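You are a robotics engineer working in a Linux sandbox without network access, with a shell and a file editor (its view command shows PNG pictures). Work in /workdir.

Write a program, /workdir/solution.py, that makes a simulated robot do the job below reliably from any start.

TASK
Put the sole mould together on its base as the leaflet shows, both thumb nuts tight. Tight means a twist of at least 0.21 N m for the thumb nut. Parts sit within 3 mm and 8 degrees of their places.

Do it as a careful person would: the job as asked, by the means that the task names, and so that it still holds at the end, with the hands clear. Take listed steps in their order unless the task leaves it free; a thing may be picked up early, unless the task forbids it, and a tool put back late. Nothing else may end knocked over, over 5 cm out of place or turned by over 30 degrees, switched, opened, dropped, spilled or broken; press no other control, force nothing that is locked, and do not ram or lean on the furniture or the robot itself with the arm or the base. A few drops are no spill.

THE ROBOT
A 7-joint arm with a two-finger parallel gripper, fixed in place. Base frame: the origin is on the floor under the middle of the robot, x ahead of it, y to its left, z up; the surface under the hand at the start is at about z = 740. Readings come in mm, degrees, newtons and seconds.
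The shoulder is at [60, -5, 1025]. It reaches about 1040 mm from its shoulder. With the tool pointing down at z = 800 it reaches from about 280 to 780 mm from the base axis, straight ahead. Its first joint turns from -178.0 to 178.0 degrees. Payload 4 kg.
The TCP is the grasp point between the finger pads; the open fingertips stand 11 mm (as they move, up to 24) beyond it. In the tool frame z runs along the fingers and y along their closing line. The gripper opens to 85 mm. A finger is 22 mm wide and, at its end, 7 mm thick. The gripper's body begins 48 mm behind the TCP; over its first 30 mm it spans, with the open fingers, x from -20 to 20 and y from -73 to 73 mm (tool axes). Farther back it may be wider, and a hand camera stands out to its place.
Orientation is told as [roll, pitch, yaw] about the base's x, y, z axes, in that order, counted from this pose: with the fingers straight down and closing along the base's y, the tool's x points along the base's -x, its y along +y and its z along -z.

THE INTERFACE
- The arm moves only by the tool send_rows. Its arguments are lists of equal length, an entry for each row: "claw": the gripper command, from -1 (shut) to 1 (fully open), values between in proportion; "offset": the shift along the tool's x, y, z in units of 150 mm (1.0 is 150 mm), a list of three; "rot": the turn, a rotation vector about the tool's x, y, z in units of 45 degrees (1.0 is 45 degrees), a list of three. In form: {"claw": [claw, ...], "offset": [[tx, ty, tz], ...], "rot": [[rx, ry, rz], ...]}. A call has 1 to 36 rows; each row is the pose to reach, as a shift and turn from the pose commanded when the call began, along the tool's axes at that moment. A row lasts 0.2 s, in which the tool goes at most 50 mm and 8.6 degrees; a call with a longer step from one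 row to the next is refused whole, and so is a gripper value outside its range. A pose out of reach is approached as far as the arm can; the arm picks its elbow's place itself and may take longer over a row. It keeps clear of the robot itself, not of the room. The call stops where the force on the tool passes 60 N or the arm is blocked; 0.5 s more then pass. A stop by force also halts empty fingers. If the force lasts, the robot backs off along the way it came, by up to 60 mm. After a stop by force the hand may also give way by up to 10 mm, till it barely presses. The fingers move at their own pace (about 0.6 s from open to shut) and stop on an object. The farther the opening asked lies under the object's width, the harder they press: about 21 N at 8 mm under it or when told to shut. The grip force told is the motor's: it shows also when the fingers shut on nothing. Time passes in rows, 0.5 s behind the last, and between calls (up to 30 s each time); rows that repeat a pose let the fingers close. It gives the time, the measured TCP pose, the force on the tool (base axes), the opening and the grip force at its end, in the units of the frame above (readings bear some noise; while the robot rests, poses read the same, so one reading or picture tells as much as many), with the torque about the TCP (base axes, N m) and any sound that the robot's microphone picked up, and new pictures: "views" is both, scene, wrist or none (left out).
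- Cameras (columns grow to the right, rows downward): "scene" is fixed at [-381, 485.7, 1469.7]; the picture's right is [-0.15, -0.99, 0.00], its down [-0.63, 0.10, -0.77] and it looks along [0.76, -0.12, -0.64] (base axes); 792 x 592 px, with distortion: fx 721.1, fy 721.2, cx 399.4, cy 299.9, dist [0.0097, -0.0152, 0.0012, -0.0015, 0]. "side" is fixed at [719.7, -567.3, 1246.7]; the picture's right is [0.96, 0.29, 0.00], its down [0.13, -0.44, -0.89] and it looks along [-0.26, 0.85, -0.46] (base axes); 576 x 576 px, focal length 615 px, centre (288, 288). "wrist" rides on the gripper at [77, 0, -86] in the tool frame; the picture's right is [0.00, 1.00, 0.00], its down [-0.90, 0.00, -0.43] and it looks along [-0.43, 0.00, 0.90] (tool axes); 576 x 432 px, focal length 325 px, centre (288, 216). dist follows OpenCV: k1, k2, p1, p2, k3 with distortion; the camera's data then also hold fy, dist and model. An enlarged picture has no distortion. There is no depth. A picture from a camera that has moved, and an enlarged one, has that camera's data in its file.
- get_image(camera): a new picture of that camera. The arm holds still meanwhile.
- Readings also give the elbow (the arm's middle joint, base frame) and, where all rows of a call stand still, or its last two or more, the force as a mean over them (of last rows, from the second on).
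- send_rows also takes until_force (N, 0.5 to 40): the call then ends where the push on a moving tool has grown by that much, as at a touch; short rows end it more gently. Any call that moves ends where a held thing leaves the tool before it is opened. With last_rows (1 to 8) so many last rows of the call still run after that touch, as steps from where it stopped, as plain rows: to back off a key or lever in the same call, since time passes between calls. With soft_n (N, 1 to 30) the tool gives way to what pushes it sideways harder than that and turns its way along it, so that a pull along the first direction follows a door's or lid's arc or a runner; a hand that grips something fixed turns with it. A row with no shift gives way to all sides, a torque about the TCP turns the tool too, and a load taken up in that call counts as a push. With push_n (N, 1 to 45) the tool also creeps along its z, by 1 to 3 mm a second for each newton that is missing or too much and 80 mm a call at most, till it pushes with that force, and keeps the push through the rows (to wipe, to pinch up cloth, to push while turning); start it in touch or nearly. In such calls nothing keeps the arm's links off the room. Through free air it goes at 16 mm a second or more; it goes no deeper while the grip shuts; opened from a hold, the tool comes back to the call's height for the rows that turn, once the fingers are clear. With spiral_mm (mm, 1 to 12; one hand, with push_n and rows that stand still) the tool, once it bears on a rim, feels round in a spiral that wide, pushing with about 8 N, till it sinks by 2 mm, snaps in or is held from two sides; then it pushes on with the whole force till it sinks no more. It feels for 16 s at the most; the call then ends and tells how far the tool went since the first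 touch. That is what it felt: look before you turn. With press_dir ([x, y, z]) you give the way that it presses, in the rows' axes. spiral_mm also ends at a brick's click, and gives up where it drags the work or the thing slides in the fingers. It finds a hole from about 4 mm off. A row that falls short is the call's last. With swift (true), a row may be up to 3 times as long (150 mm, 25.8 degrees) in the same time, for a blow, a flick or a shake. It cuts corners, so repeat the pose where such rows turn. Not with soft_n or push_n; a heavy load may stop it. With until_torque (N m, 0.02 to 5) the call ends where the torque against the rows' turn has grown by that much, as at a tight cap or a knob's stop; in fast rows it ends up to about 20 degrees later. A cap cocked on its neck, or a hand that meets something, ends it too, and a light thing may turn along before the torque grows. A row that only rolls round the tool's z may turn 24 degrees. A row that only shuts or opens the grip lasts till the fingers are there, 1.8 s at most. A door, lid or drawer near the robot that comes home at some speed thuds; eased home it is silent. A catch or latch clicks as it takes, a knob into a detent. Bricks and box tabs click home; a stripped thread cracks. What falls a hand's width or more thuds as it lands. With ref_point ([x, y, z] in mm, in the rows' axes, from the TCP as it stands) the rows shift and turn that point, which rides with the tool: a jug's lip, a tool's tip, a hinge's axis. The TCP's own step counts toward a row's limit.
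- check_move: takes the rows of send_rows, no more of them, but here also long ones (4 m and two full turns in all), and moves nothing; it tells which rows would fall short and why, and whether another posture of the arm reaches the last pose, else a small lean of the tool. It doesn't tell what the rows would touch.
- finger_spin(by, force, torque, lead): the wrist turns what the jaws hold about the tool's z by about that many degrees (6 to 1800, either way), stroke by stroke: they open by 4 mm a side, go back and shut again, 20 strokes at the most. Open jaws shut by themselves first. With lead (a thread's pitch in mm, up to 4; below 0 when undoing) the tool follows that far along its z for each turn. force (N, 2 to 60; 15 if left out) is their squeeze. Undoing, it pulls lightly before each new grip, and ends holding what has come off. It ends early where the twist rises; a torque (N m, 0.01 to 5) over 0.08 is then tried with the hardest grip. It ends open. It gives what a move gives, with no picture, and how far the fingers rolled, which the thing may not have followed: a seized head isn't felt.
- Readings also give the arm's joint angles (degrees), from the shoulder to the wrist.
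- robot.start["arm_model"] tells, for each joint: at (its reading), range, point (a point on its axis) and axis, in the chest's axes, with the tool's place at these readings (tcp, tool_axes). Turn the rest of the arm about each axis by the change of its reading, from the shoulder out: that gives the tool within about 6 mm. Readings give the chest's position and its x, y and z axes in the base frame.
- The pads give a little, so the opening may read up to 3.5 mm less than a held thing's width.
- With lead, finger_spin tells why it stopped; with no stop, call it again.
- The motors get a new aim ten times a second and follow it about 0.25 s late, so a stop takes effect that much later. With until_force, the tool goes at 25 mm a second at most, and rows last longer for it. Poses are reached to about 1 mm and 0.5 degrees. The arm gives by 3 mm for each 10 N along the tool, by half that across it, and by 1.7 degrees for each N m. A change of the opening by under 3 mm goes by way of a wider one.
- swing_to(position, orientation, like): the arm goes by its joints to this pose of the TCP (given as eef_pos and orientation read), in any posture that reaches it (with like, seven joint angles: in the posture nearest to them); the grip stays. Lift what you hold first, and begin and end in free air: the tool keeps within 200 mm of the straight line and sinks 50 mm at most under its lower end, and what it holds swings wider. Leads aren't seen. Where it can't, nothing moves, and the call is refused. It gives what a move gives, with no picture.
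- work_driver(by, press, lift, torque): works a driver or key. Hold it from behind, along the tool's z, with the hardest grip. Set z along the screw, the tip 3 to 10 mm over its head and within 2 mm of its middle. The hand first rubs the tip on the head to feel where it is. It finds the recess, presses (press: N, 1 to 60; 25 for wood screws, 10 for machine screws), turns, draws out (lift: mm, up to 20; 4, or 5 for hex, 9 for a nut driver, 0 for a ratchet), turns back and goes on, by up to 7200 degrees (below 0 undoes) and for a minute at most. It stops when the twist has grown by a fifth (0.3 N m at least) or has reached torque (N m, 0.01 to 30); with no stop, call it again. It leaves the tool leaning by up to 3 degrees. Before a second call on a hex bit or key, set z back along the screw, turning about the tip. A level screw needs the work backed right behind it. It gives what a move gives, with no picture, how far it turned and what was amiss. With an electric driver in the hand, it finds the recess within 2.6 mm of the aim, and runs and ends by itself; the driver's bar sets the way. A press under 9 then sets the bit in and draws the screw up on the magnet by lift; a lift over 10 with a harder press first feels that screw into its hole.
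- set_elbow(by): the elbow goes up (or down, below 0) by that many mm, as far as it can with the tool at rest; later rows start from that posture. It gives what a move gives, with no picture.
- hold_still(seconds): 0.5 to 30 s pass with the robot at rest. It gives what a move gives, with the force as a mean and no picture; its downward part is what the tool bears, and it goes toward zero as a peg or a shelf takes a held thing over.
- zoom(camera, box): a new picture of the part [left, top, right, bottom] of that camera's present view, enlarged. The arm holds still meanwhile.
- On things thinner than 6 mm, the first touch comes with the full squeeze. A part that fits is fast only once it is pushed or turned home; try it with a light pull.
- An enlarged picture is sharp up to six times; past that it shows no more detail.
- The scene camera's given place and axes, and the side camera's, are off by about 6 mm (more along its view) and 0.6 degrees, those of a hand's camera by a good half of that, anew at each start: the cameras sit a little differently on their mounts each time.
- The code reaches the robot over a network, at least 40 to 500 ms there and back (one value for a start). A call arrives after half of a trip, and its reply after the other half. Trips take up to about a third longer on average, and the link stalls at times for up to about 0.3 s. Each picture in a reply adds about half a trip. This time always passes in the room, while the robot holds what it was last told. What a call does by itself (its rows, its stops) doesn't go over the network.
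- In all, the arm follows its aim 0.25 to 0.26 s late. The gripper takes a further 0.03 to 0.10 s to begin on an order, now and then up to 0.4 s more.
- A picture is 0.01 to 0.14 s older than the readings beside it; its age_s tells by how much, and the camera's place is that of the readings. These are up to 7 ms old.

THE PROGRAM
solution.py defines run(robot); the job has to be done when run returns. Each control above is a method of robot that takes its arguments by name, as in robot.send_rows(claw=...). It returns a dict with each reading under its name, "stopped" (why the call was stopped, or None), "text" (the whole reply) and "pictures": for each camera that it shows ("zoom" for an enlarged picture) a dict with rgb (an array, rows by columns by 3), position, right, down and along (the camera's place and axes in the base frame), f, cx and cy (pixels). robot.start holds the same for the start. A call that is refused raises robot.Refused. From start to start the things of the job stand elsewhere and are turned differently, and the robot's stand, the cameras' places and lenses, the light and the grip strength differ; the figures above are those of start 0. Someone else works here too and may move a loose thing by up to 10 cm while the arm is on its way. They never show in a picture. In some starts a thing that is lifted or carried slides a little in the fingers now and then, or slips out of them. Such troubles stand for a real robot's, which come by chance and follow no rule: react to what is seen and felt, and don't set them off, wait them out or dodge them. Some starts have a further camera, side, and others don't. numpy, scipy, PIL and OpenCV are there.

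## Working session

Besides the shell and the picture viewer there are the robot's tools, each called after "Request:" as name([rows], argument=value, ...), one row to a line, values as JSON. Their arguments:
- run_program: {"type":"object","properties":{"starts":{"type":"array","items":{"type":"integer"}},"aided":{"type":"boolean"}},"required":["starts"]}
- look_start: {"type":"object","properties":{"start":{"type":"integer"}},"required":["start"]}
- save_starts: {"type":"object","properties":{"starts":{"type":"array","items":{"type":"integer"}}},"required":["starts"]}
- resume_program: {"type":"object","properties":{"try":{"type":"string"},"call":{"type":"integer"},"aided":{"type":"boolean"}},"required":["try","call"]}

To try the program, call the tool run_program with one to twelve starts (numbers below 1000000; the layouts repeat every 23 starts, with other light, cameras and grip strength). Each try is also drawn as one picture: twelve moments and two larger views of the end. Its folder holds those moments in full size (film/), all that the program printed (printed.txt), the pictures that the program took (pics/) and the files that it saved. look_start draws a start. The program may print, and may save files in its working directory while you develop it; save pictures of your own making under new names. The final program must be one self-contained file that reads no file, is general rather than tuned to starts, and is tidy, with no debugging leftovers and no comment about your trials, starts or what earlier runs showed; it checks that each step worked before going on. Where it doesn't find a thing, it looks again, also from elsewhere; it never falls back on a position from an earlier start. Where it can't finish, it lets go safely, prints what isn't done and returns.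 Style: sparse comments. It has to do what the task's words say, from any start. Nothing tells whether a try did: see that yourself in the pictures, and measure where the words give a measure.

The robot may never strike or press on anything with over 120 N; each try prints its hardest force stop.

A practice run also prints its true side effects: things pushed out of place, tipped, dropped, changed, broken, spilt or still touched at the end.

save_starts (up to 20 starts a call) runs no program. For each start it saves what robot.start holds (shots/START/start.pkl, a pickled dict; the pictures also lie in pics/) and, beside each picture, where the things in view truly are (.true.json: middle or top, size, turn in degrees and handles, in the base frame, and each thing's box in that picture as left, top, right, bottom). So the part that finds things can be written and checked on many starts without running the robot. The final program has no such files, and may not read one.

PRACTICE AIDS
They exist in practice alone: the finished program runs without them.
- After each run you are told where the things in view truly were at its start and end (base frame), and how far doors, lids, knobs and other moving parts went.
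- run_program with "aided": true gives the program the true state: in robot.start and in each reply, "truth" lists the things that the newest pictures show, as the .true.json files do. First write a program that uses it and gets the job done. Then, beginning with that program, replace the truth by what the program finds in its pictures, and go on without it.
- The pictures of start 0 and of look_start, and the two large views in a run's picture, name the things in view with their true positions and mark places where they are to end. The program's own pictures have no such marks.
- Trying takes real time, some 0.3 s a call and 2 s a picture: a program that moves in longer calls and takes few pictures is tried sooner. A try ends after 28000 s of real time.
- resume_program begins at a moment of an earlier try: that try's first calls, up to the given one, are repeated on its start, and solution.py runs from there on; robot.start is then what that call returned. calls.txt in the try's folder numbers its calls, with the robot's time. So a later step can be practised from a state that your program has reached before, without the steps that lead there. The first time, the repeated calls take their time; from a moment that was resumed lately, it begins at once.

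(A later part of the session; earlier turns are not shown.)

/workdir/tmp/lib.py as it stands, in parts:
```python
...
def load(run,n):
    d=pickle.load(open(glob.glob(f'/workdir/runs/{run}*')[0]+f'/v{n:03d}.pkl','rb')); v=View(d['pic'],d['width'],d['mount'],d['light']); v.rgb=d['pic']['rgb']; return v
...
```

```bash
cd /workdir/dev; cat f_job.py dbg.py m1.py m3.py st.py
```

```text
# ---------------------------------------------------------------- the job

ANY_HEIGHT = LEVEL + [0, 0, 6, 0, 0, 0]
SEARCH_ORDER = (RACK, LID, RED, BLUE, WAIST, BALL, HEEL, TOE, NUT, BUSH, CORE, PLUG)


class Job:
    def __init__(self, robot):
        self.robot, self.arm = robot, Arm(robot)
        self.mount, self.light, self.table = np.eye(4), None, 740.0
        self.things = []
        self.ground = np.zeros((441, 421), np.uint8)

    # ------------------------------------------------------------ looking

    def look(self):
        reply = self.robot.get_image(camera='wrist')
        view = View(reply['pictures']['wrist'], self.arm.width, self.mount, self.light)
        self.light = view.light
        self.arm.agree_with(view.tool)
        return view

    def move(self, goal, opening=None, lowest=None):
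        """Goes to the goal high enough for the fingers, and for what hangs that far under the TCP, to clear all."""
        arm, safe = self.arm, self.table + 84 + (lowest or 30)
        stops = [raised(T, safe - T[2, 3]) for T in (arm.aim, goal) if T[2, 3] < safe - 1]
        if arm.follow(arm.route([*stops, goal]) + [goal], opening):
            raise Trouble(arm.reply['stopped'] or 'the arm fell short')
        arm.lift_elbow()

    def look_from(self, T):
        self.move(T, 85)
        return self.look()

    def sweep(self):
        """Pictures of the whole table, to both sides till it ends."""
        views, start = [], azimuth(self.robot.start['eef_pos'])
        for way in (1, -1):
            for k in range(way < 0, 6):
                angle, rings = np.clip(start + 30 * way * k, -100, 100), [(400, 25), (620, 33)]
                pair = [self.look_from(tool_pose(polar(r, angle, self.table + 230), 0, tilt)) for r, tilt in rings[::1 - k % 2 * 2]]
                views += pair
                ahead = np.array([polar(r, angle + way * a, self.table) for r in range(300, 850, 20) for a in (20, 25)])
                if way * angle == 100 or max(sample(view.colour('table'), view.project(ahead)).mean() for view in pair) < 0.04:
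                    break
        return views

    def find_base(self, views):
        fits = [fit for view in views for fit in find(view, BASE, self.table, ANY_HEIGHT)]
        if not fits:
            raise Trouble('the base is not in sight')
        pose, close = max(fits, key=lambda f: f.quality * f.seen).pose, []
        for roll, tilt in ((-105, 0), (-35, 25), (35, 0), (105, 20), (0, 12)):
            view = self.look_from(vantage(apply(pose, [0, 0, PLATE]), 250, roll, tilt))
            for fit in find(view, BASE, pose[2, 3], ANY_HEIGHT, pose[:3, 3], 130)[:1]:
                close.append(Fit(view, BASE, fit.pose, [9, 9, 9, 2, 2, 2], span=2))
                pose = flat(*fit.pose[:2, 3], self.table, heading(fit.pose))
        close = [fit for fit in close if apart(fit.pose, pose) < 25]
        if len(close) < 3:
            raise Trouble('the base is not seen clearly')
        self.mount, pose, miss = calibrate(close)
        if miss > 0.7:
            raise Trouble('the views of the base disagree')
        self.table, self.base = pose[2, 3], Thing(BASE, pose)
        self.things = [self.base]
        views += [fit.view for fit in close]
        for view in views:
            view.remount(self.mount)

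    def of(self, shape, loose=True):
        return [t for t in self.things if t.shape is shape and not (loose and t.host)]

    def taken(self, pose):
        """Whether a known thing lies there."""
        return any(cv2.pointPolygonTest(t.shape.face.outline.astype(np.float32), apply(inv(t.pose), pose[:3, 3])[:2].tolist(), True) > -3
                   for t in self.things if t.shape is not RACK or pose[2, 3] < self.table + 2)

    def take_stock(self, views):
        """Adds the parts that are still missing."""
        for shape in SEARCH_ORDER:
            wanted = max(1, sum(step[0] is shape for step in STEPS))
            fits = []
            for view in views:
                if len(self.of(shape, False)) < wanted:
                    fits += find(view, shape, self.table)
                    for fit in fits:
                        if fit.quality * fit.seen > 0.85 and not self.taken(fit.pose):
                            self.things.append(Thing(shape, fit.pose))
            for fit in sorted(fits, key=lambda f: -f.quality * f.seen):
                if len(self.of(shape, False)) < wanted and not self.taken(fit.pose):
                    self.things.append(Thing(shape, fit.pose))
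        for rack in self.of(RACK):
            for shape, slots in RACKED.items():
                for slot in slots:
                    T = rack.pose @ shift(*slot)
                    if not self.taken(T) and any(find(view, shape, T[2, 3], near=T[:3, 3], within=4, floor=self.table + 20) for view in views):
                        self.things.append(Thing(shape, T))
        for view in views:
            _, uv = plan_view(view, GROUND_LOW, GROUND_LOW + GROUND_CELL * (np.array(self.ground.shape[::-1]) - 1), GROUND_CELL, self.table)
            self.ground |= sample(view.colour('table'), uv) > 0.7
        for thing in self.things:
            outline = (footprint(thing.shape.face, thing.pose)[0] - GROUND_LOW) / GROUND_CELL
            cv2.fillPoly(self.ground, [np.round(outline).astype(np.int32)], 1)
        solid = cv2.morphologyEx(self.ground, cv2.MORPH_CLOSE, np.ones((9, 9)))
        self.off_table = cv2.distanceTransform(1 - solid, cv2.DIST_L2, 3) * GROUND_CELL

    def relief(self, pose, without=None):
        return Relief([t for t in self.things if t is not without], pose[:3, 3], self.table, self.off_table)

    def spot(self, thing, view, within):
        """Looks for a loose thing round its last place and takes over what is seen."""
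        pose, others = thing.pose, [t for t in self.of(thing.shape) if t is not thing]
        floor = self.table + 20 if thing.shape is PIN and pose[2, 3] > self.table + 2 else 0
        fits = [fit for fit in find(view, thing.shape, pose[2, 3], near=pose[:3, 3], within=within, floor=floor)
                if all(apart(fit.pose, t.pose) > 10 for t in others)]
        if fits:
            thing.place = min((fits[0].pose @ spin for spin in headings(thing.shape)), key=lambda T: abs(heading(inv(pose) @ T)))
        return bool(fits)

    def track(self, host, view, held=()):
        """Renews the pose of the base, and of a mounted part that is to take another."""
        def others(thing):
            return [(t.shape, t.pose) for t in self.things if t.host and t is not thing and
                    t.pose[2, 3] + t.shape.height > thing.pose[2, 3] + thing.shape.face.high] + list(held)
        fit = Fit(view, BASE, self.base.pose, hidden=view.hidden(others(self.base)))
        self.note('base', fit)
        if fit.quality > 0.6:
            self.base.place = fit.pose
        if host is not self.base:
            fit = Fit(view, host.shape, host.pose, hidden=view.hidden(others(host)), span=2)
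            self.note('host', fit)
            if fit.quality > 0.6:
                host.place = inv(host.host.pose) @ fit.pose
        return fit.quality > 0.6

    # ------------------------------------------------------------ handling

    def take(self, thing, seat):
        """Grips the thing so that it can go to the seat; gives the plan and the thing's pose against the tool."""
        arm, shape = self.arm, thing.shape
        for _ in range(3):
            before = thing.pose
            plan = Plan(shape, before, self.relief(before), seat, self.relief(seat, thing))
            self.note('plan', plan)
            if plan.cost > 10:
                raise Trouble(f'the {shape.name} is out of reach')
            view = self.look_from(raised(plan.pick(before), 110 if shape.reach > 50 else 75))
            if not self.spot(thing, view, 8) and not self.spot(thing, view, 130):
                raise Trouble(f'the {shape.name} is not where it was')
            self.note('seen', view, thing, before)
            if apart(before, thing.pose) < 8 and abs(heading(inv(before) @ thing.pose)) < 8:
                break
        pick = plan.pick(thing.pose)
        arm.line(raised(pick, 45), opening=plan.opening)
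        arm.rest_force = arm.force
        if arm.line(pick, step=5, until_force=8) and arm.pose[2, 3] > pick[2, 3] + 2:
            raise Trouble(f'the fingers met something beside the {shape.name}')
        arm.grip(0)
        self.note('grip', pick)
        if not -4.5 < arm.width - plan.width < 3:
            raise Trouble(f'the fingers missed the {shape.name}')
        return plan, inv(plan.grip) if plan.lean else inv(arm.pose) @ thing.pose @ plan.spin

    def put_in(self, shape, host, offset):
        arm = self.arm
        thing = min(self.of(shape), key=lambda t: radius(t.pose[:3, 3]))
        plan, hold = self.take(thing, host.pose @ offset)
        self.things.remove(thing)
        offset = offset @ plan.seat_spin
        goal = host.pose @ offset @ inv(hold)
        lowest = max(goal[2, 3] - (host.pose @ offset)[2, 3], 28)
        self.move(raised(goal, self.table + 84 + lowest - goal[2, 3]), lowest=lowest)
        arm.rest_force = arm.force
        view = self.look()
        fit = Fit(view, shape, view.tool @ hold, [2, 2, 0.7, 1.5, 1.5, 3])
        self.note('held', fit, hold)
        hold = inv(view.tool) @ fit.pose
        self.track(host, view, [(shape, fit.pose)])
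        goal = host.pose @ offset @ inv(hold)
        arm.line(raised(goal, arm.aim[2, 3] - goal[2, 3]))
        arm.line(raised(goal, -4), step=5, until_force=12)
        self.note('down', goal)
        if arm.pose[2, 3] > goal[2, 3] + 1.5:
            arm.follow([arm.aim] * 3, push_n=12, spiral_mm=3, press_dir=(-arm.aim[2, :3]).tolist())
            self.note('spiral', goal)
            arm.line(raised(arm.aim, goal[2, 3] - 4 - arm.aim[2, 3]), step=5, until_force=12)
            self.note('down', goal)
        arm.grip(max(arm.width, plan.width) + plan.release)
        thing = Thing(shape, offset, host)
        self.things.append(thing)
        arm.line(raised(arm.aim, 70))
        arm.rest_force = arm.force
        arm.grip(85)
        view = self.look()
        self.track(host, view)
        fit = Fit(view, shape, thing.pose, [3, 3, 3, 2, 2, 3], floor=self.table + PLATE)
        self.note('placed', fit, thing)

    def note(self, *args):
        pass


import pickle, time, sys
np.set_printoptions(precision=2, suppress=True, linewidth=220)
LOG = []
def paint(view, bodies, name, floor=0):
    s = 2
    im = cv2.resize(view.rgb[..., ::-1], None, fx=s, fy=s, interpolation=cv2.INTER_CUBIC)
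    for shape, T in bodies:
        e, _ = view.edges(shape, T, view.hand, floor)
        for u, k in zip(view.project(apply(T, e[:, :3])) * s - .5, e[:, 6]):
            cv2.circle(im, (int(u[0] * 16), int(u[1] * 16)), 12, [(0, 0, 255), (255, 0, 255), (0, 255, 255)][int(k)], -1, cv2.LINE_AA, 4)
    cv2.imwrite(f'd{view.n:03d}_{name}.jpg', im)
_vi = View.__init__
def _init(self, picture, width, mount, light=None):
    _vi(self, picture, width, mount, light); self.rgb = picture['rgb']; self.n = len(LOG); self.picture = picture
    LOG.append(dict(n=self.n, width=width, mount=mount, light=light))
    pickle.dump(dict(pic=picture, width=width, mount=mount, light=light), open(f'v{self.n:03d}.pkl', 'wb'))
View.__init__ = _init
CALLS = [0]
class Counting:
    def __init__(self, robot): self._r = robot; self.start = robot.start; self.Refused = robot.Refused
    def __getattr__(self, name):
        f = getattr(self._r, name)
        def g(**k):
            r = f(**k); CALLS[0] += 1
            st = r.get('stopped')
            extra = [l for l in r['text'].splitlines() if any(w in l.lower() for w in ('sound', 'short', 'spiral', 'felt', 'sank', 'rolled', 'heard', 'left the'))]
            if st and 'as much as was asked' not in st or extra: print('    !', CALLS[0], name, st, extra)
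            return r
        return g
def note(self, what, *a):
    arm = self.arm; tag = f'{CALLS[0]:3d} {what:7s}'
    if what in ('base', 'host'): print(tag, f'q{a[0].quality:.2f} s{a[0].seen:.2f}', unscrew(inv(self.base.pose) @ a[0].pose)[[0, 1, 5]])
    elif what == 'plan':
        p = a[0]; print(tag, f'cost {p.cost:.2f} w{p.width} tilt {slant(p.grip @ DOWN):.0f} lean {p.lean} open {p.opening} rel {p.release}')
    elif what == 'seen':
        print(tag, f'v{a[0].n}', a[1].shape.name, unscrew(inv(a[2]) @ a[1].pose)[[0, 1, 5]], a[1].pose[:3, 3]); paint(a[0], [(a[1].shape, a[1].pose)], 'seen')
    elif what == 'held':
        f = a[0]; print(tag, f'v{f.view.n} q{f.quality:.2f} s{f.seen:.2f}', unscrew(inv(f.view.tool) @ f.pose @ inv(a[1]) @ shift(0, 0, 0)), 'part', unscrew(inv(a[1]) @ inv(f.view.tool) @ f.pose), 'F', arm.force, arm.reply['wrist_torque'], 'w', arm.width)
        paint(f.view, [(f.shape, f.pose), (BASE, self.base.pose)], 'held')
    elif what == 'placed':
        f = a[0]; print(tag, f'v{f.view.n} q{f.quality:.2f} s{f.seen:.2f}', unscrew(inv(a[1].pose) @ f.pose)); paint(f.view, [(f.shape, f.pose)], 'placed', self.table + PLATE)
    elif a and isinstance(a[0], np.ndarray) and a[0].shape == (4, 4):
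        print(tag, 'err', arm.pose[:3, 3] - a[0][:3, 3], unscrew(inv(a[0]) @ arm.pose)[3:], 'F', arm.force - arm.rest_force, 'w', arm.width, arm.reply['grip_force'], 't', arm.reply['t'], *a[1:])
    else: print(tag, *a)
Job.note = note
SHAPES = {s.name: s for s in globals().values() if isinstance(s, Shape)}
def save_state(job, step):
    d = {k: v for k, v in job.__dict__.items() if k not in ('robot', 'arm', 'things', 'base', 'off_table', 'views')}
    d['arm'] = {k: v for k, v in job.arm.__dict__.items() if k not in ('robot', 'reply')}
    d['reply'] = {k: v for k, v in job.arm.reply.items() if k != 'pictures'}
    d['things'] = [(t.shape.name, t.place, job.things.index(t.host) if t.host else None) for t in job.things]
    d['calls'] = CALLS[0]; d['step'] = step
    pickle.dump(d, open(f'state{step:02d}.pkl', 'wb'))
def load_state(robot):
    import base64, zlib
    d = pickle.loads(zlib.decompress(base64.b64decode(STATE)))
    job = Job.__new__(Job); job.robot = robot; job.arm = Arm.__new__(Arm); job.arm.__dict__.update(d.pop('arm')); job.arm.robot = robot; job.arm.reply = d.pop('reply')
    T = d.pop('things'); job.things = [Thing(SHAPES[n], p) for n, p, h in T]
    for t, (n, p, h) in zip(job.things, T): t.host = None if h is None else job.things[h]
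    job.base = job.things[0]; CALLS[0] = d.pop('calls'); step = d.pop('step'); job.__dict__.update(d)
    job.take_stock([])
    return job, step
STATE = None
def begin(robot):
    if STATE: return load_state(Counting(robot))
    t0 = time.time()
    job = Job(Counting(robot))
    views = job.sweep(); print('sweep', len(views), time.time() - t0)
    job.find_base(views); print('mount', unscrew(job.mount), 'base', unscrew(job.base.pose), time.time() - t0)
    job.take_stock(views); print('stock', time.time() - t0, len(job.things))
    return job, 0
def run(robot):
    job, first = begin(robot); t0 = time.time()
    for k in range(first, 17):
        shape, host, offset = STEPS[k]
        save_state(job, k); print('==', k, shape.name, round(time.time() - t0))
        if shape is NUT: break
        job.put_in(shape, job.of(host, False)[0], offset)
def nut(job, offset):
    self = job; arm = self.arm; shape = NUT; host = job.base; robot = job.robot
    thing = min(self.of(shape), key=lambda t: radius(t.pose[:3, 3]))
    plan, hold = self.take(thing, host.pose @ offset)
    self.things.remove(thing)
    offset = offset @ plan.seat_spin
    goal = host.pose @ offset @ inv(hold)
    lowest = max(goal[2, 3] - (host.pose @ offset)[2, 3], 28)
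    self.move(raised(goal, self.table + 84 + lowest - goal[2, 3]), lowest=lowest)
    arm.rest_force = arm.force
    view = self.look()
    fit = Fit(view, shape, view.tool @ hold, [2, 2, 0.7, 1.5, 1.5, 3])
    self.note('held', fit, hold)
    hold = inv(view.tool) @ fit.pose
    self.track(host, view, [(shape, fit.pose)])
    goal = host.pose @ offset @ inv(hold)
    arm.line(raised(goal, arm.aim[2, 3] - goal[2, 3]))
    arm.line(raised(goal, 8), step=3, until_force=5)
    self.note('down', goal); job.goal = goal
    save_state(job, 30)
    for by in (90, 360):
        r = robot.finger_spin(by=by, force=15, torque=0.25, lead=1.25); arm.read(r); arm.resync(); print(r['text']); self.note('spin', goal)
        self.look()
def run(robot):
    job, first = begin(robot); t0 = time.time()
    for k in range(first, 17):
        shape, host, offset = STEPS[k]
        save_state(job, k); print('==', k, shape.name, round(time.time() - t0))
        if shape is NUT: return nut(job, offset)
        job.put_in(shape, job.of(host, False)[0], offset)
import sys,glob,pickle,base64,zlib
f=glob.glob(f'/workdir/runs/{sys.argv[1]}*')[0]; b=open(f'{f}/state{int(sys.argv[2]):02d}.pkl','rb').read()
open('/workdir/dev/state.py','w').write(f'STATE = {base64.b64encode(zlib.compress(b))!r}\n'); print(f,'call',pickle.loads(b)['calls'])
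```

```bash
cd /workdir; ls runs | tail -20; cat runs/014_start0/printed.txt | cut -c1-600; ls runs/014_start0 | head -80; cat runs/014_start0/calls.txt | tail -60 | cut -c1-200
```

```text
004_start0
005_start0
006_start0
007_start0
008_start0
008_start4
009_start1
009_start10
009_start14
009_start15
009_start19
009_start2
009_start5
009_start7
009_start9
010_start0
011_start0
012_start0
013_start0
014_start0
== 11 red side frame 0
180 plan    cost 2.41 w34.7 tilt 16 lean 0 open 50.7 rel 4
182 seen    v0 red side frame [ 0.19  0.23 -0.17] [375.68 679.52 739.9 ]
185 grip    err [-0.13 -0.21 -0.42] [-0.08 -0.2  -0.06] F [-0.2  0.3 -0.1] w 34.8 20.9 t 380.9
188 held    v1 q0.96 s0.55 [ 0.45  0.24  0.79  0.13 -0.48  0.08] part [-0.31  0.13 -0.55 -0.15 -0.48 -0.04] F [ 0.2 -0.1 -2.7] [0.04, 0.02, 0.0] w 34.8
188 base    q0.99 s0.32 [-0.04  0.28  0.03]
190 down    err [0.79 0.2  0.07] [0.   0.02 0.17] F [-1.2 -1.5  7. ] w 34.8 21.3 t 391.7
194 base    q0.97 s0.49 [ 0.37  0.08 -0.03]
194 placed  v2 q0.88 s1.00 [ 0.68 -0.2  -0.79 -0.45 -0.17 -0.06]
== 12 lid 17
194 plan    cost 1.47 w32 tilt 16 lean 0 open 48 rel 10
197 seen    v3 lid [ 0.1   0.09 -0.04] [780.29 205.51 739.9 ]
200 grip    err [-0.73  0.55  0.37] [-0.   0.1  0. ] F [-2.  -0.3  2.4] w 32.1 20.7 t 409.6
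203 held    v4 q0.97 s0.46 [-1.34  0.49  0.4   0.24  0.39  0.16] part [-0.92 -0.32 -0.72  0.28 -0.39 -0.09] F [-0.2  0.4 -5.8] [0.03, 0.01, 0.0] w 32.1
203 base    q0.00 s0.00 [-0.  0. -0.]
205 down    err [0.04 0.8  6.74] [ 0.    0.49 -0.03] F [0.5 0.6 2.3] w 32.1 20.6 t 419.1
    ! 206 send_rows stopped in row 3: it sank and bears again, or is held from two sides; the commanded pose is now the measured one ['stopped in row 3: it sank and bears again, or is held from two sides; the commanded pose is now the measured one']
206 spiral  err [-1.56 -2.4  -0.76] [ 1.95 -1.8   0.57] F [ 0.6 -1.3  4.2] w 32.1 21.3 t 432.5
207 down    err [-1.56 -2.4  -0.76] [ 1.95 -1.8   0.57] F [-1.2 -2.1  8.7] w 32.1 21.2 t 433.6
211 base    q0.98 s0.38 [-0.69 -0.38  0.01]
211 placed  v5 q0.86 s1.00 [ 1.23 -1.   -0.4   2.05 -0.2   0.02]
== 13 sprue bush 57
211 plan    cost 0.39 w22 tilt 0 lean 0 open 38 rel 10
213 seen    v6 sprue bush [-0.11  0.25 -0.  ] [492.47 130.44 739.9 ]
216 grip    err [-0.02  0.32  0.73] [-0.   0.  -0.1] F [-0.4 -0.3  0.8] w 22.0 20.5 t 447.0
218 held    v7 q0.95 s0.76 [-0.6   0.55 -0.08  0.15 -0.68  0.  ] part [-0.44  1.08  0.08  0.68 -0.15 -0.  ] F [ 0.  -0.3 -0.7] [0.01, -0.01, 0.02] w 22.0
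218 base    q0.98 s0.15 [ 1.36 -0.02 -0.08]
218 host    q0.69 s0.52 [-0.21 -1.02 -0.01]
220 down    err [ 0.8   0.13 -0.95] [-0.05 -0.08  0.02] F [-1.5  1.   3.8] w 22.0 21.4 t 453.6
224 base    q1.00 s0.15 [-0.04 -0.02  0.1 ]
224 host    q0.54 s0.61 [ 0.08 -0.41 -0.12]
224 placed  v8 q0.98 s1.00 [ 0.24 -1.67  1.26  1.18 -2.86  0.  ]
== 14 washer 68
224 plan    cost 0.39 w22 tilt 0 lean 0 open 38 rel 10
226 seen    v9 washer [-1.77 -1.76 -4.03] [626.29  56.67 767.2 ]
229 grip    err [0.64 0.53 1.67] [ 0.3  0.2 -0.1] F [-1.4  1.2  1.6] w 22.0 20.7 t 467.9
231 held    v10 q1.00 s0.78 [-0.93 -0.06  0.11  0.22  0.14  0.  ] part [ 0.15  0.87 -0.11 -0.14 -0.22 -0.  ] F [-0.3  0.1  0.6] [0.01, -0.01, -0.02] w 22.0
231 base    q1.00 s0.08 [-0.42 -0.26 -0.15]
233 down    err [-0.43 -0.16  0.03] [ 0.22  0.14 -0.11] F [0.2 1.9 5.5] w 22.0 21.2 t 475.6
237 base    q1.00 s0.09 [-0.29 -0.27  0.02]
237 placed  v11 q0.60 s1.00 [-0.72 -0.17  0.92  1.07 -1.15 -0.  ]
== 15 washer 83
237 plan    cost 0.39 w22 tilt 0 lean 0 open 38 rel 10
239 seen    v12 washer [-1.52 -1.48 -4.03] [660.23   6.9  767.2 ]
242 grip    err [-1.04 -0.04  1.25] [ 0.2  0.1 -0. ] F [ 1.5 -0.9  2.1] w 21.9 21.1 t 490.4
244 held    v13 q1.00 s0.75 [-0.51  1.5   0.22  0.31  0.2  -0.  ] part [-1.37  0.43 -0.22 -0.2  -0.31  0.  ] F [-0.8  0.5  0.1] [-0.02, 0.03, 0.01] w 21.9
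244 base    q0.93 s0.33 [-0.86  0.75  0.06]
246 down    err [-0.06  0.74  0.11] [0.11 0.2  0.16] F [ 0.  -2.6  8.2] w 21.9 20.9 t 497.4
250 base    q0.92 s0.29 [ 0.22 -0.33  0.14]
250 placed  v14 q0.69 s1.00 [-0.02  0.72  0.25  0.74 -1.38  0.  ]
== 16 thumb nut 99
250 plan    cost 0.39 w28 tilt 0 lean 0 open 44 rel 10
252 seen    v15 thumb nut [ 0.04 -0.08 -0.  ] [127.22 448.51 739.9 ]
255 grip    err [-0.24  0.33 -0.2 ] [-0.2 -0.1  0.2] F [0.1 0.  0.4] w 27.1 20.5 t 512.6
257 held    v16 q1.00 s0.72 [-0.44  0.03  0.16 -0.67  0.44  0.  ] part [-0.35  0.23 -0.15 -0.44  0.67  0.  ] F [ 0.3  0.9 -0.8] [-0.02, 0.0, -0.01] w 27.1
257 base    q1.00 s0.08 [ 0.58 -0.1  -0.18]
259 down    err [-0.95  0.69  7.44] [-0.07  0.24 -0.07] F [-2.2 -0.6 -1.9] w 27.1 20.7 t 519.5
    ! 260 finger_spin None ['fingers rolled: 90.0']
t: 526.9
eef_pos: [396.6, 384.5, 831.6]
orientation: [0.6, -0.3, 32.4]
contact_force: [0.4, 0.4, -0.9]
mean force: [-0.1, 0.03, -0.47]
wrist_torque: [0.01, 0.0, -0.02]
gripper_width: 41.0
grip_force: 0.1
joint angles: [71.2, 44.2, 38.2, 91.8, -32.4, 55.0, -169.5]
elbow: [164.3, 277.3, 1320.5]
chest position: [-0.1, 0.1, 1024.7]
chest axes: [[1.0, 0.0, 0.0], [0.0, 1.0, 0.0], [0.0, 0.0, 1.0]]
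fingers rolled: 90.0
strokes: 2
260 spin    err [0.55 0.39 7.74] [-0.18  0.09 90.02] F [ 0.1 -0.5 -0.1] w 41.0 0.1 t 526.9
    ! 262 finger_spin None ['fingers rolled: 360.0']
t: 559.2
eef_pos: [395.7, 384.7, 830.7]
orientation: [0.4, -0.5, 32.3]
contact_force: [-0.1, -0.2, 0.6]
mean force: [0.0, -0.18, -0.14]
wrist_torque: [0.02, -0.03, 0.0]
gripper_width: 41.0
grip_force: 0.1
joint angles: [72.9, 45.0, 40.9, 92.2, -34.6, 55.5, -168.0]
elbow: [154.6, 285.3, 1320.2]
chest position: [-0.1, 0.1, 1024.7]
chest axes: [[1.0, 0.0, 0.0], [0.0, 1.0, 0.0], [0.0, 0.0, 1.0]]
fingers rolled: 360.0
strokes: 3
262 spin    err [-0.27  0.59  7.1 ] [ 0.13  0.09 90.12] F [-0.4 -1.1  1.4] w 41.0 0.1 t 559.2
calls.txt
d000_seen.jpg
d001_held.jpg
d002_placed.jpg
d003_seen.jpg
d004_held.jpg
d005_placed.jpg
d006_seen.jpg
d007_held.jpg
d008_placed.jpg
d009_seen.jpg
d010_held.jpg
d011_placed.jpg
d012_seen.jpg
d013_held.jpg
d014_placed.jpg
d015_seen.jpg
d016_held.jpg
film
film.png
pics
printed.txt
solution.py
state11.pkl
state12.pkl
state13.pkl
state14.pkl
state15.pkl
state16.pkl
state30.pkl
v000.pkl
v001.pkl
v002.pkl
v003.pkl
v004.pkl
v005.pkl
v006.pkl
v007.pkl
v008.pkl
v009.pkl
v010.pkl
v011.pkl
v012.pkl
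v013.pkl
v014.pkl
v015.pkl
v016.pkl
v017.pkl
v018.pkl
204 416.4 s send_rows
205 419.1 s send_rows
206 432.5 s send_rows
207 433.6 s send_rows
208 435.4 s send_rows
209 436.9 s send_rows
210 438.4 s send_rows
211 438.7 s get_image
212 441.3 s send_rows
213 441.6 s get_image
214 442.9 s send_rows
215 445.6 s send_rows
216 447.0 s send_rows
217 449.7 s send_rows
218 449.9 s get_image
219 451.3 s send_rows
220 453.6 s send_rows
221 455.4 s send_rows
222 456.9 s send_rows
223 458.4 s send_rows
224 458.6 s get_image
225 461.7 s send_rows
226 461.9 s get_image
227 463.5 s send_rows
228 466.4 s send_rows
229 467.9 s send_rows
230 471.4 s send_rows
231 471.7 s get_image
232 473.1 s send_rows
233 475.6 s send_rows
234 477.4 s send_rows
235 478.9 s send_rows
236 480.5 s send_rows
237 480.7 s get_image
238 484.3 s send_rows
239 484.5 s get_image
240 485.9 s send_rows
241 488.8 s send_rows
242 490.4 s send_rows
243 493.1 s send_rows
244 493.3 s get_image
245 494.7 s send_rows
246 497.4 s send_rows
247 499.2 s send_rows
248 500.7 s send_rows
249 502.3 s send_rows
250 502.5 s get_image
251 506.4 s send_rows
252 506.6 s get_image
253 508.2 s send_rows
254 511.1 s send_rows
255 512.6 s send_rows
256 515.6 s send_rows
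257 515.8 s get_image
258 517.2 s send_rows
259 519.5 s send_rows
260 526.9 s finger_spin
261 527.1 s get_image
262 559.2 s finger_spin
263 559.5 s get_image
```

```bash
cd /workdir; cat tmp/mont.py; cat tmp/lib.py; python3 tmp/mont.py tmp/m.png 2 0.7 runs/014_start0/d002_placed.jpg runs/014_start0/d004_held.jpg runs/014_start0/d005_placed.jpg runs/014_start0/d008_placed.jpg; ls runs/014_start0/pics | tail -5; ls start0/pics; nproc; free -g
```

```text
import cv2, numpy as np, sys
def mont(files, cols, out, scale=1.0, labels=None):
    ims=[cv2.imread(f) if isinstance(f,str) else f for f in files]
    h=max(i.shape[0] for i in ims); w=max(i.shape[1] for i in ims)
    rows=(len(ims)+cols-1)//cols
    M=np.zeros((rows*h,cols*w,3),np.uint8)
    for k,i in enumerate(ims):
        i=i.copy()
        if labels: cv2.putText(i,str(labels[k]),(5,20),0,0.7,(0,255,255),2)
        M[k//cols*h:k//cols*h+i.shape[0],k%cols*w:k%cols*w+i.shape[1]]=i
    if scale!=1: M=cv2.resize(M,None,fx=scale,fy=scale,interpolation=cv2.INTER_AREA if scale<1 else cv2.INTER_CUBIC)
    cv2.imwrite(out,M)
if __name__=='__main__':
    mont(sys.argv[4:],int(sys.argv[2]),sys.argv[1],float(sys.argv[3]),labels=[f.split('/')[-1][:-4] for f in sys.argv[4:]])
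import pickle,sys,time,glob
src=''.join(open('/workdir/dev/'+f).read() for f in ('a_base.py','b_arm.py','c_shapes.py','d_vision.py','e_plan.py','f_job.py'))
exec(compile(src,'lib','exec'))
from mont import mont
np.set_printoptions(precision=2,suppress=True,linewidth=200)
def paint(view,rgb,bodies=(),s=1,hand=True,hidden=None):
    im=cv2.resize(rgb[...,::-1],None,fx=s,fy=s,interpolation=cv2.INTER_CUBIC)
    if hand:
        for c in cv2.findContours(view.hand,cv2.RETR_LIST,cv2.CHAIN_APPROX_NONE)[0]: cv2.polylines(im,[(c*s).astype(np.int32)],True,(255,255,0))
    for shape,T in bodies:
        e,_=view.edges(shape,T,view.hand if hidden is None else hidden)
        for u,k in zip(view.project(apply(T,e[:,:3]))*s-.5,e[:,6]):
            cv2.circle(im,(int(u[0]*16),int(u[1]*16)),10,[(0,0,255),(255,0,255),(0,255,255)][int(k)],-1,cv2.LINE_AA,4)
    return im
M0=screw([2.22,0.09,4.52,0.05,0,0.12])
def load(run,n):
    d=pickle.load(open(glob.glob(f'/workdir/runs/{run}*')[0]+f'/v{n:03d}.pkl','rb')); v=View(d['pic'],d['width'],d['mount'],d['light']); v.rgb=d['pic']['rgb']; return v
def crop(f,size=380,zoom=1.3,marks=True):
    v,s=f.view,f.shape
    c=v.project(apply(f.pose,[0,0,s.height/2])); h=int(max(20,max(s.reach,s.height*.4)*v.f/norm(v.eye-f.pose[:3,3])*zoom)); k=size/2/h
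    A=np.array([[k,0,size/2-k*(c[0]-.5)-.5],[0,k,size/2-k*(c[1]-.5)-.5]])
    im=cv2.warpAffine(v.rgb[...,::-1],A,(size,size),flags=cv2.INTER_CUBIC)
    P=lambda u:tuple((((u-c)*k+size/2-.5)*16).astype(int).tolist())
    if hasattr(f,'points'):
        for u,m,ok in zip(v.project(apply(f.pose,f.points)),f.marks,f.found):
            if ok and marks: cv2.line(im,P(u),P(m),(0,255,0),1,cv2.LINE_AA,4)
            cv2.circle(im,P(u),16,(0,0,255) if ok else (255,0,0),-1,cv2.LINE_AA,4)
    cv2.putText(im,f'{f.quality:.2f}',(5,size-8),0,.6,(255,255,255),2)
    return im
298_wrist.png
302_wrist.json
302_wrist.png
305_wrist.json
305_wrist.png
000_scene.json
000_scene.png
000_side.json
000_side.png
000_wrist.json
000_wrist.png
2
               total        used        free      shared  buff/cache   available
Mem:               3           0           3           0           0           3
Swap:              0           0           0
```

View /workdir/tmp/m.png

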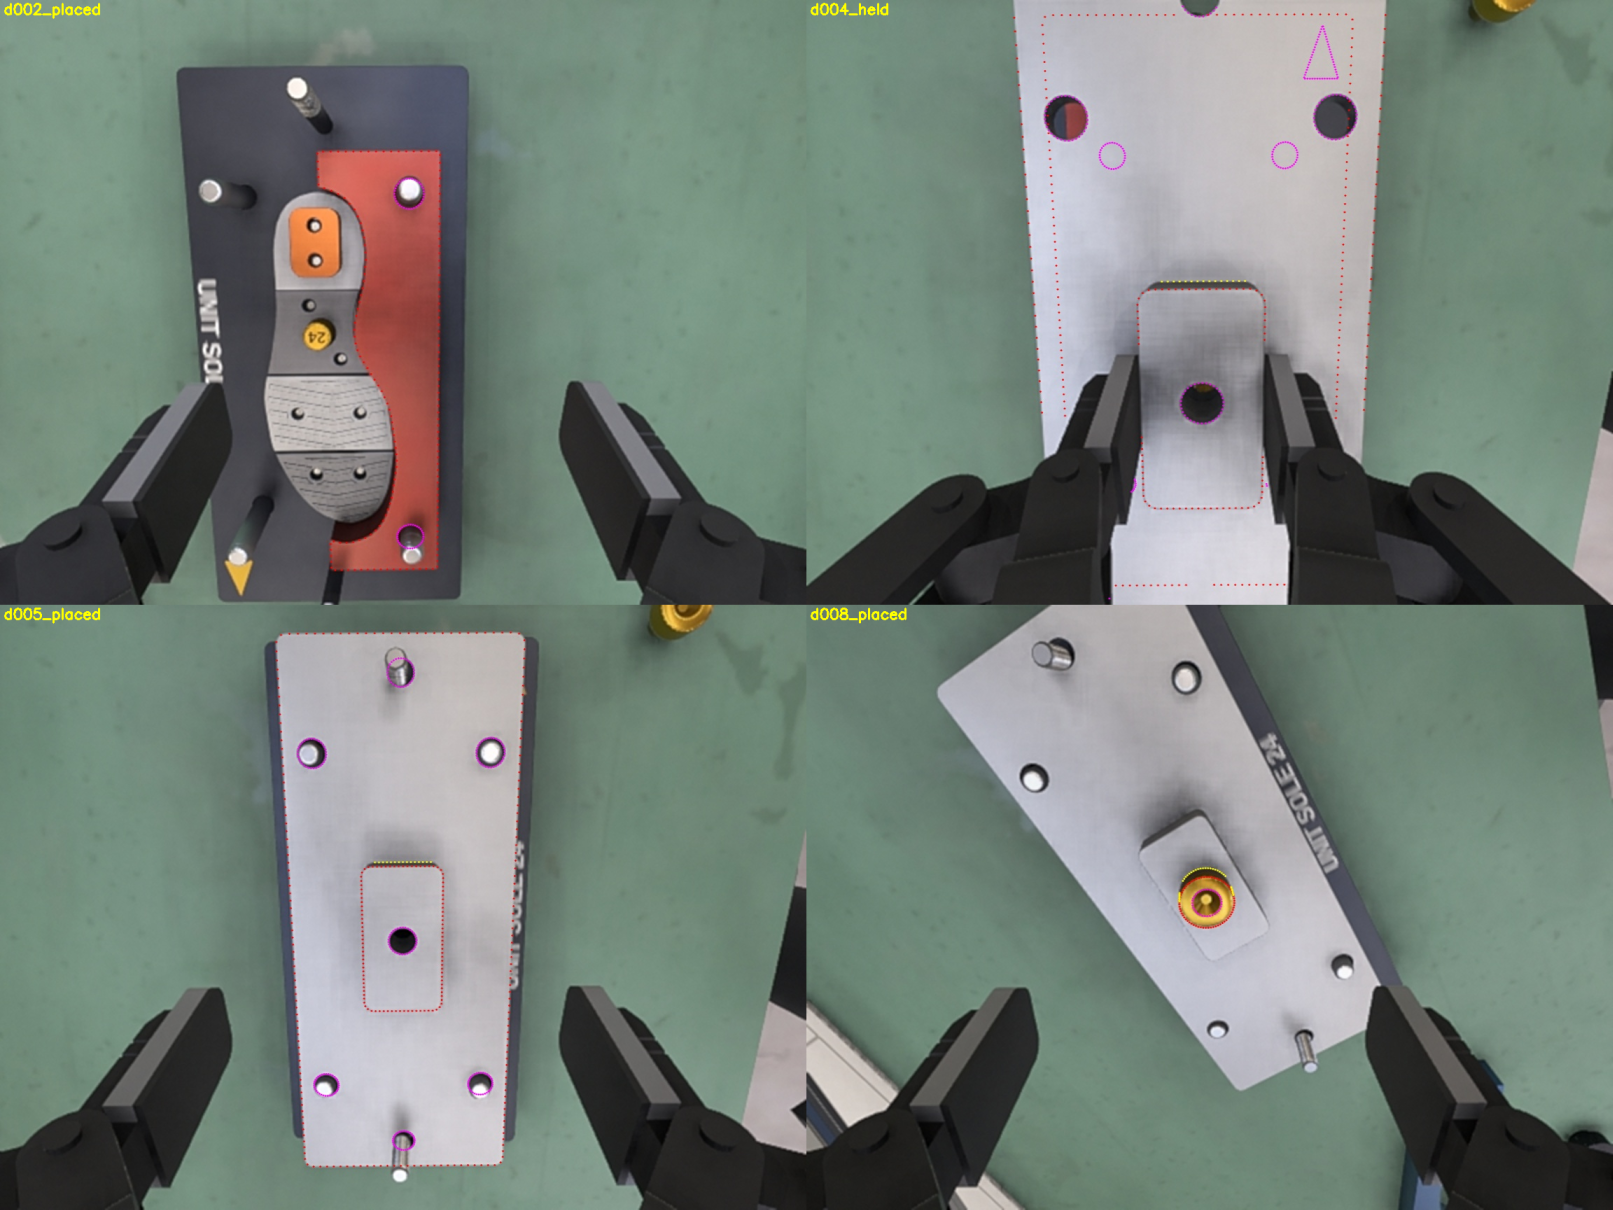

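View /workdir/runs/014_start0/film.png

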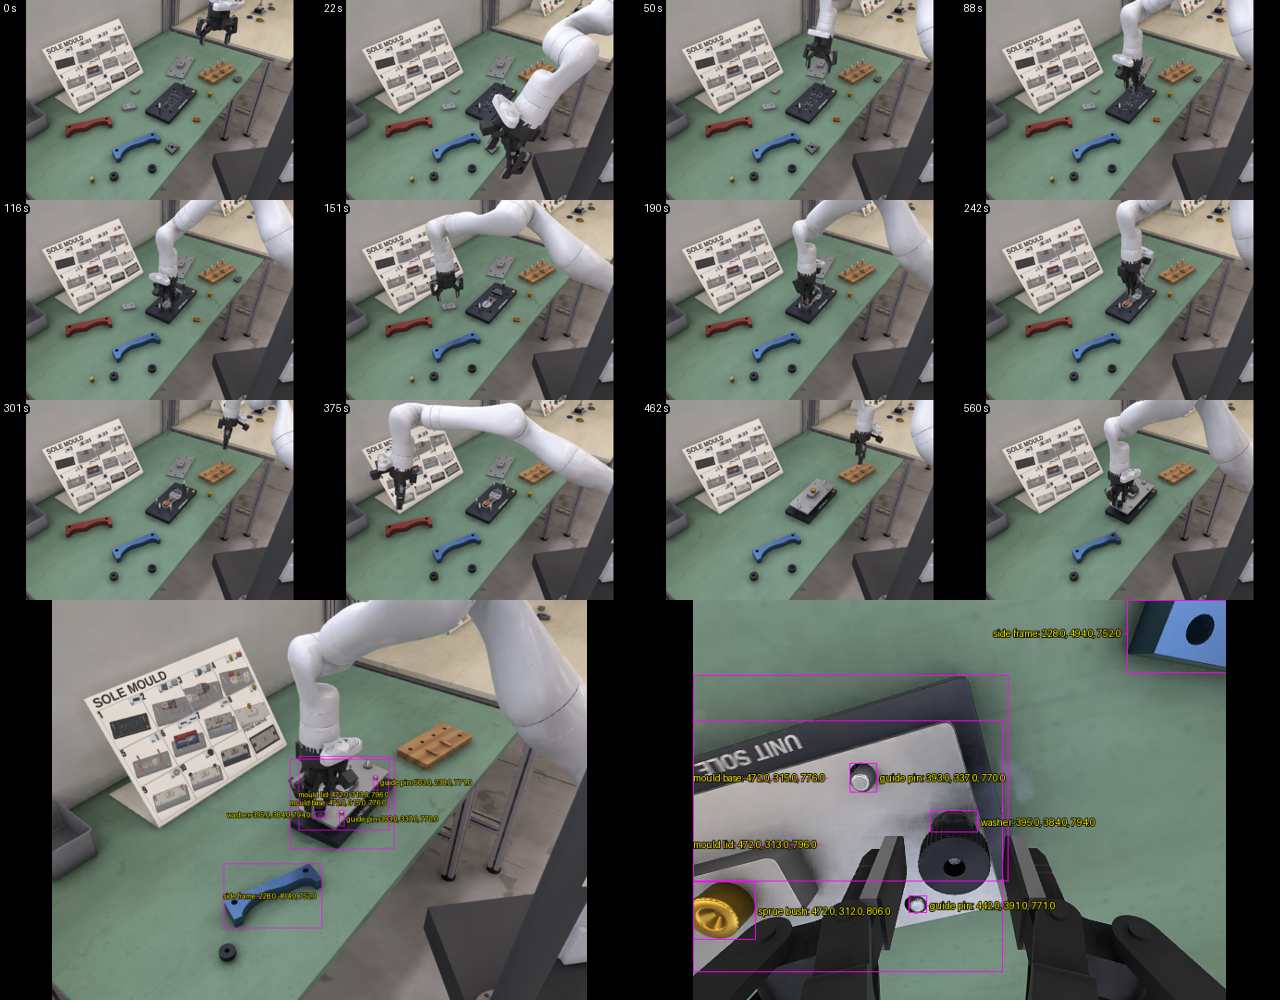

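```bash
cd /workdir; grep -n -A9 "== 10" runs/013_start0/printed.txt | cut -c1-260; sed -n 160,182p runs/013_start0/calls.txt; sed -n 160,182p runs/014_start0/calls.txt; ls shots/0 shots/0/pics; python3 -c "
import json
for t in json.load(open('shots/0/pics/000_scene.true.json')) if True else []: print(t)
" | cut -c1-260 | head -40
```

```text
101:== 10 blue side frame 374
102-166 plan    cost 0.44 w18.8 tilt 0 lean 0 open 34.8 rel 26.8
103-169 seen    v45 blue side frame [-0.21 -0.51 -0.24] [242.54 498.04 739.9 ]
104-172 grip    err [ 0.94 -0.62  0.02] [ 0.1  -0.1  -0.01] F [-1.6  0.3  0.3] w 19.5 20.8 t 357.4
105-174 held    v46 q0.80 s0.53 [-0.47  1.54  0.24  1.05 -0.21  0.02] part [-0.61 -0.83 -0.11  1.05  0.21 -0.02] F [-0.2  0.1 -4.3] [-0.06, -0.01, 0.04] w 19.5
106-174 base    q0.96 s0.33 [ 0.58 -0.7   0.09]
107-176 down    err [-0.4   0.06 -0.65] [ 0.35 -0.01 -0.1 ] F [-0.1 -1.2  8.5] w 19.5 20.9 t 368.4
108-180 base    q0.98 s0.49 [ 0.32  0.29 -0.07]
109-180 placed  v47 q0.91 s1.00 [-0.06 -0.34 -1.19 -0.06  0.16  0.17]
110-== 11 red side frame 498
160 320.3 s send_rows
161 337.3 s send_rows
162 338.4 s send_rows
163 340.6 s send_rows
164 342.1 s send_rows
165 344.1 s send_rows
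166 344.3 s get_image
167 349.6 s send_rows
168 351.1 s send_rows
169 351.4 s get_image
170 353.3 s send_rows
171 356.1 s send_rows
172 357.4 s send_rows
173 363.0 s send_rows
174 363.2 s get_image
175 364.7 s send_rows
176 368.4 s send_rows
177 370.2 s send_rows
178 371.7 s send_rows
179 373.3 s send_rows
180 373.5 s get_image
181 378.8 s send_rows
182 379.1 s get_image
160 316.6 s send_rows
161 333.6 s send_rows
162 334.6 s send_rows
163 336.4 s send_rows
164 337.9 s send_rows
165 339.6 s send_rows
166 339.9 s get_image
167 345.2 s send_rows
168 346.7 s send_rows
169 346.9 s get_image
170 348.9 s send_rows
171 351.6 s send_rows
172 353.2 s send_rows
173 358.8 s send_rows
174 359.0 s get_image
175 360.5 s send_rows
176 364.2 s send_rows
177 365.6 s send_rows
178 367.1 s send_rows
179 368.7 s send_rows
180 368.9 s get_image
181 374.4 s send_rows
182 374.6 s get_image
shots/0:
pics
start.pkl

shots/0/pics:
000_scene.json
000_scene.png
000_scene.true.json
000_side.json
000_side.png
000_side.true.json
000_wrist.json
000_wrist.png
000_wrist.true.json
time_s
things
```

View /workdir/runs/013_start0/film.png

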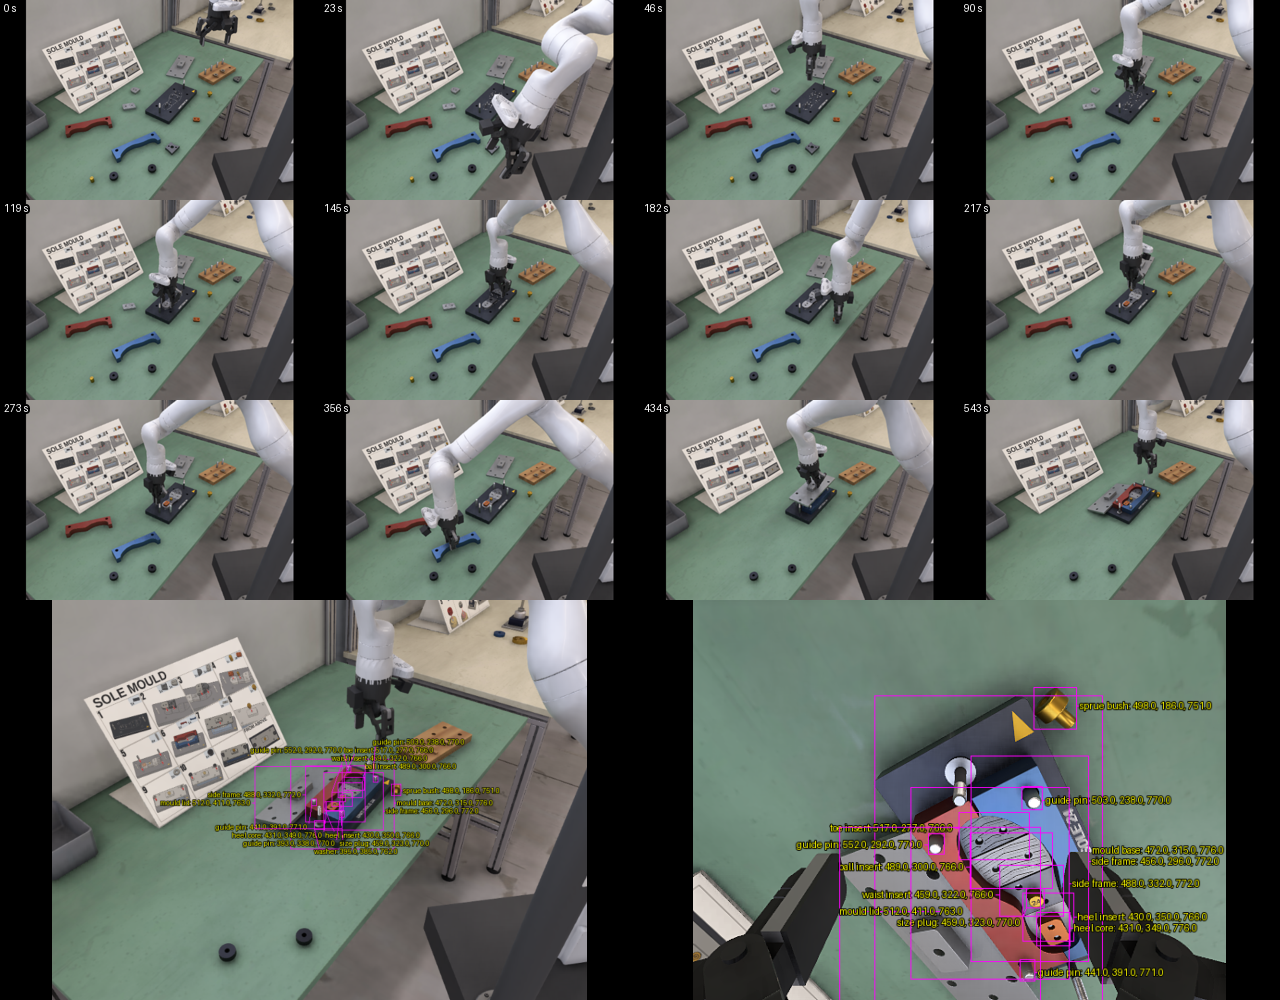

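```bash
cd /workdir; ls runs/014_start0/pics | grep png | tr '\n' ' '; echo; ls runs/013_start0/pics | grep png | tr '\n' ' '; cat runs/014_start0/pics/298_wrist.json; grep -n "BLUE = " -A6 runs/013_start0/solution.py; python3 -c "
import json
for t in json.load(open('shots/0/pics/000_scene.true.json'))['things']: print(t)
" | cut -c1-260 | head -40
```

```text
214_wrist.png 217_wrist.png 223_wrist.png 230_wrist.png 233_wrist.png 239_wrist.png 249_wrist.png 251_wrist.png 256_wrist.png 262_wrist.png 265_wrist.png 270_wrist.png 276_wrist.png 278_wrist.png 284_wrist.png 290_wrist.png 292_wrist.png 298_wrist.png 302_wrist.png 305_wrist.png 
000_scene.png 000_side.png 000_wrist.png 003_wrist.png 005_wrist.png 008_wrist.png 010_wrist.png 012_wrist.png 015_wrist.png 017_wrist.png 020_wrist.png 023_wrist.png 025_wrist.png 028_wrist.png 030_wrist.png 033_wrist.png 037_wrist.png 039_wrist.png 042_wrist.png 048_wrist.png 056_wrist.png 059_wrist.png 065_wrist.png 072_wrist.png 075_wrist.png 081_wrist.png 088_wrist.png 090_wrist.png 097_wrist.png 104_wrist.png 106_wrist.png 112_wrist.png 122_wrist.png 124_wrist.png 130_wrist.png 136_wrist.png 140_wrist.png 145_wrist.png 152_wrist.png 155_wrist.png 160_wrist.png 167_wrist.png 169_wrist.png 175_wrist.png 181_wrist.png 184_wrist.png 189_wrist.png 198_wrist.png 201_wrist.png 207_wrist.png 213_wrist.png 216_wrist.png 222_wrist.png 231_wrist.png 234_wrist.png 241_wrist.png 250_wrist.png 252_wrist.png 257_wrist.png 266_wrist.png 268_wrist.png 273_wrist.png 280_wrist.png 282_wrist.png 287_wrist.png 293_wrist.png {"position": [435.8, 319.4, 936.8], "right": [-0.84, -0.5425, 0.0063], "down": [-0.4877, 0.7602, 0.4292], "along": [-0.2376, 0.3575, -0.9032], "f": 324.9, "cx": 288.0, "cy": 216.0, "age_s": 0.099}357:BLUE = sole_piece('blue side frame',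 0, -36, pairs(
358-    90, -48, 90, -0.9, 75, -0.9, 72.9, -5.3, 70.8, -8.3, 67.2, -12.1, 64.4, -14.5, 56.4, -19.8, 44.3, -25.5,
359-    39.3, -27.2, 33.3, -28.5, 17.2, -30.2, 10.2, -29.6, -3.7, -26.3, -22.8, -23.2, -29.9, -22.9, -51.8, -23.1,
360-    -55.8, -22.6, -62.8, -21.1, -65.8, -19.8, -70.7, -16.4, -73.3, -13.5, -75.4, -9.5, -76.7, -4.5, -77, -0.9,
361-    -90, -0.9, -90, -48),
362-    [(-74, -36, 5.8), (74, -36, 5.8)], [(19, -38.6, 90, 18.8, 14), (-26, -35.5, 90, 25.1, 14)], 'blue', 24)
363-CORE = Shape('heel core', 'orange', [Prism(slab(27.6, 19.6, 5), 0, 9, [(-7, 0, 3.1), (7, 0, 3.1)])],
{'name': 'mould base', 'centre': [472.0, 315.0, 776.0], 'size': [256.0, 124.0, 72.0], 'yaw': -42.0, 'tilt': 0, 'foot_top_z': [740.0, 812.0], 'box': [352, 235, 506, 368]}
{'name': 'heel insert', 'centre': [589.0, 480.0, 746.0], 'size': [41.0, 39.0, 12.0], 'yaw': -133.0, 'tilt': 0, 'foot_top_z': [740.0, 752.0], 'box': [310, 258, 338, 280]}
{'name': 'waist insert', 'centre': [208.0, 365.0, 746.0], 'size': [37.0, 47.0, 12.0], 'yaw': -139.0, 'tilt': 0, 'foot_top_z': [740.0, 752.0], 'box': [412, 420, 455, 460]}
{'name': 'ball insert', 'centre': [471.0, 513.0, 746.0], 'size': [35.0, 57.0, 12.0], 'yaw': -175.0, 'tilt': 0, 'foot_top_z': [740.0, 752.0], 'box': [286, 304, 326, 329]}
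{'name': 'toe insert', 'centre': [609.0, -53.0, 746.0], 'size': [35.0, 54.0, 12.0], 'yaw': 49.0, 'tilt': 0, 'foot_top_z': [740.0, 752.0], 'box': [613, 225, 640, 246]}
{'name': 'heel core', 'centre': [345.0, 234.0, 744.0], 'size': [28.0, 20.0, 9.0], 'yaw': 76.0, 'tilt': 0, 'foot_top_z': [740.0, 749.0], 'box': [495, 347, 515, 362]}
{'name': 'size plug', 'centre': [114.0, 651.0, 750.0], 'size': [12.0, 12.0, 21.0], 'yaw': -97.0, 'tilt': 0, 'foot_top_z': [740.0, 761.0], 'box': [188, 522, 203, 541]}
{'name': 'guide pin', 'centre': [655.0, 107.0, 769.0], 'size': [10.0, 10.0, 51.0], 'yaw': -56.0, 'tilt': 0, 'foot_top_z': [744.0, 795.0], 'box': [527, 202, 535, 222]}
{'name': 'guide pin', 'centre': [683.0, 66.0, 769.0], 'size': [10.0, 10.0, 51.0], 'yaw': -56.0, 'tilt': 0, 'foot_top_z': [744.0, 795.0], 'box': [545, 191, 553, 211]}
{'name': 'guide pin', 'centre': [711.0, 24.0, 769.0], 'size': [10.0, 10.0, 51.0], 'yaw': -56.0, 'tilt': 0, 'foot_top_z': [744.0, 795.0], 'box': [562, 182, 570, 201]}
{'name': 'guide pin', 'centre': [739.0, -17.0, 769.0], 'size': [10.0, 10.0, 51.0], 'yaw': -56.0, 'tilt': 0, 'foot_top_z': [744.0, 795.0], 'box': [578, 172, 586, 191]}
{'name': 'side frame', 'centre': [231.0, 495.0, 752.0], 'size': [180.0, 48.0, 24.0], 'yaw': 112.0, 'tilt': 0, 'foot_top_z': [740.0, 764.0], 'box': [253, 388, 399, 482]}
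{'name': 'side frame', 'centre': [364.0, 679.0, 752.0], 'size': [180.0, 48.0, 24.0], 'yaw': -80.0, 'tilt': 0, 'foot_top_z': [740.0, 764.0], 'box': [116, 344, 257, 408]}
{'name': 'mould lid', 'centre': [780.0, 207.0, 752.0], 'size': [236.0, 96.0, 24.0], 'yaw': 150.0, 'tilt': 0, 'foot_top_z': [740.0, 764.0], 'box': [415, 162, 499, 235]}
{'name': 'sprue bush', 'centre': [493.0, 132.0, 753.0], 'size': [22.0, 22.0, 26.0], 'yaw': 55.0, 'tilt': 0, 'foot_top_z': [740.0, 766.0], 'box': [537, 269, 552, 288]}
{'name': 'washer', 'centre': [627.0, 58.0, 769.0], 'size': [22.0, 22.0, 4.0], 'yaw': -56.0, 'tilt': 0, 'foot_top_z': [767.0, 771.0], 'box': [556, 218, 569, 226]}
```

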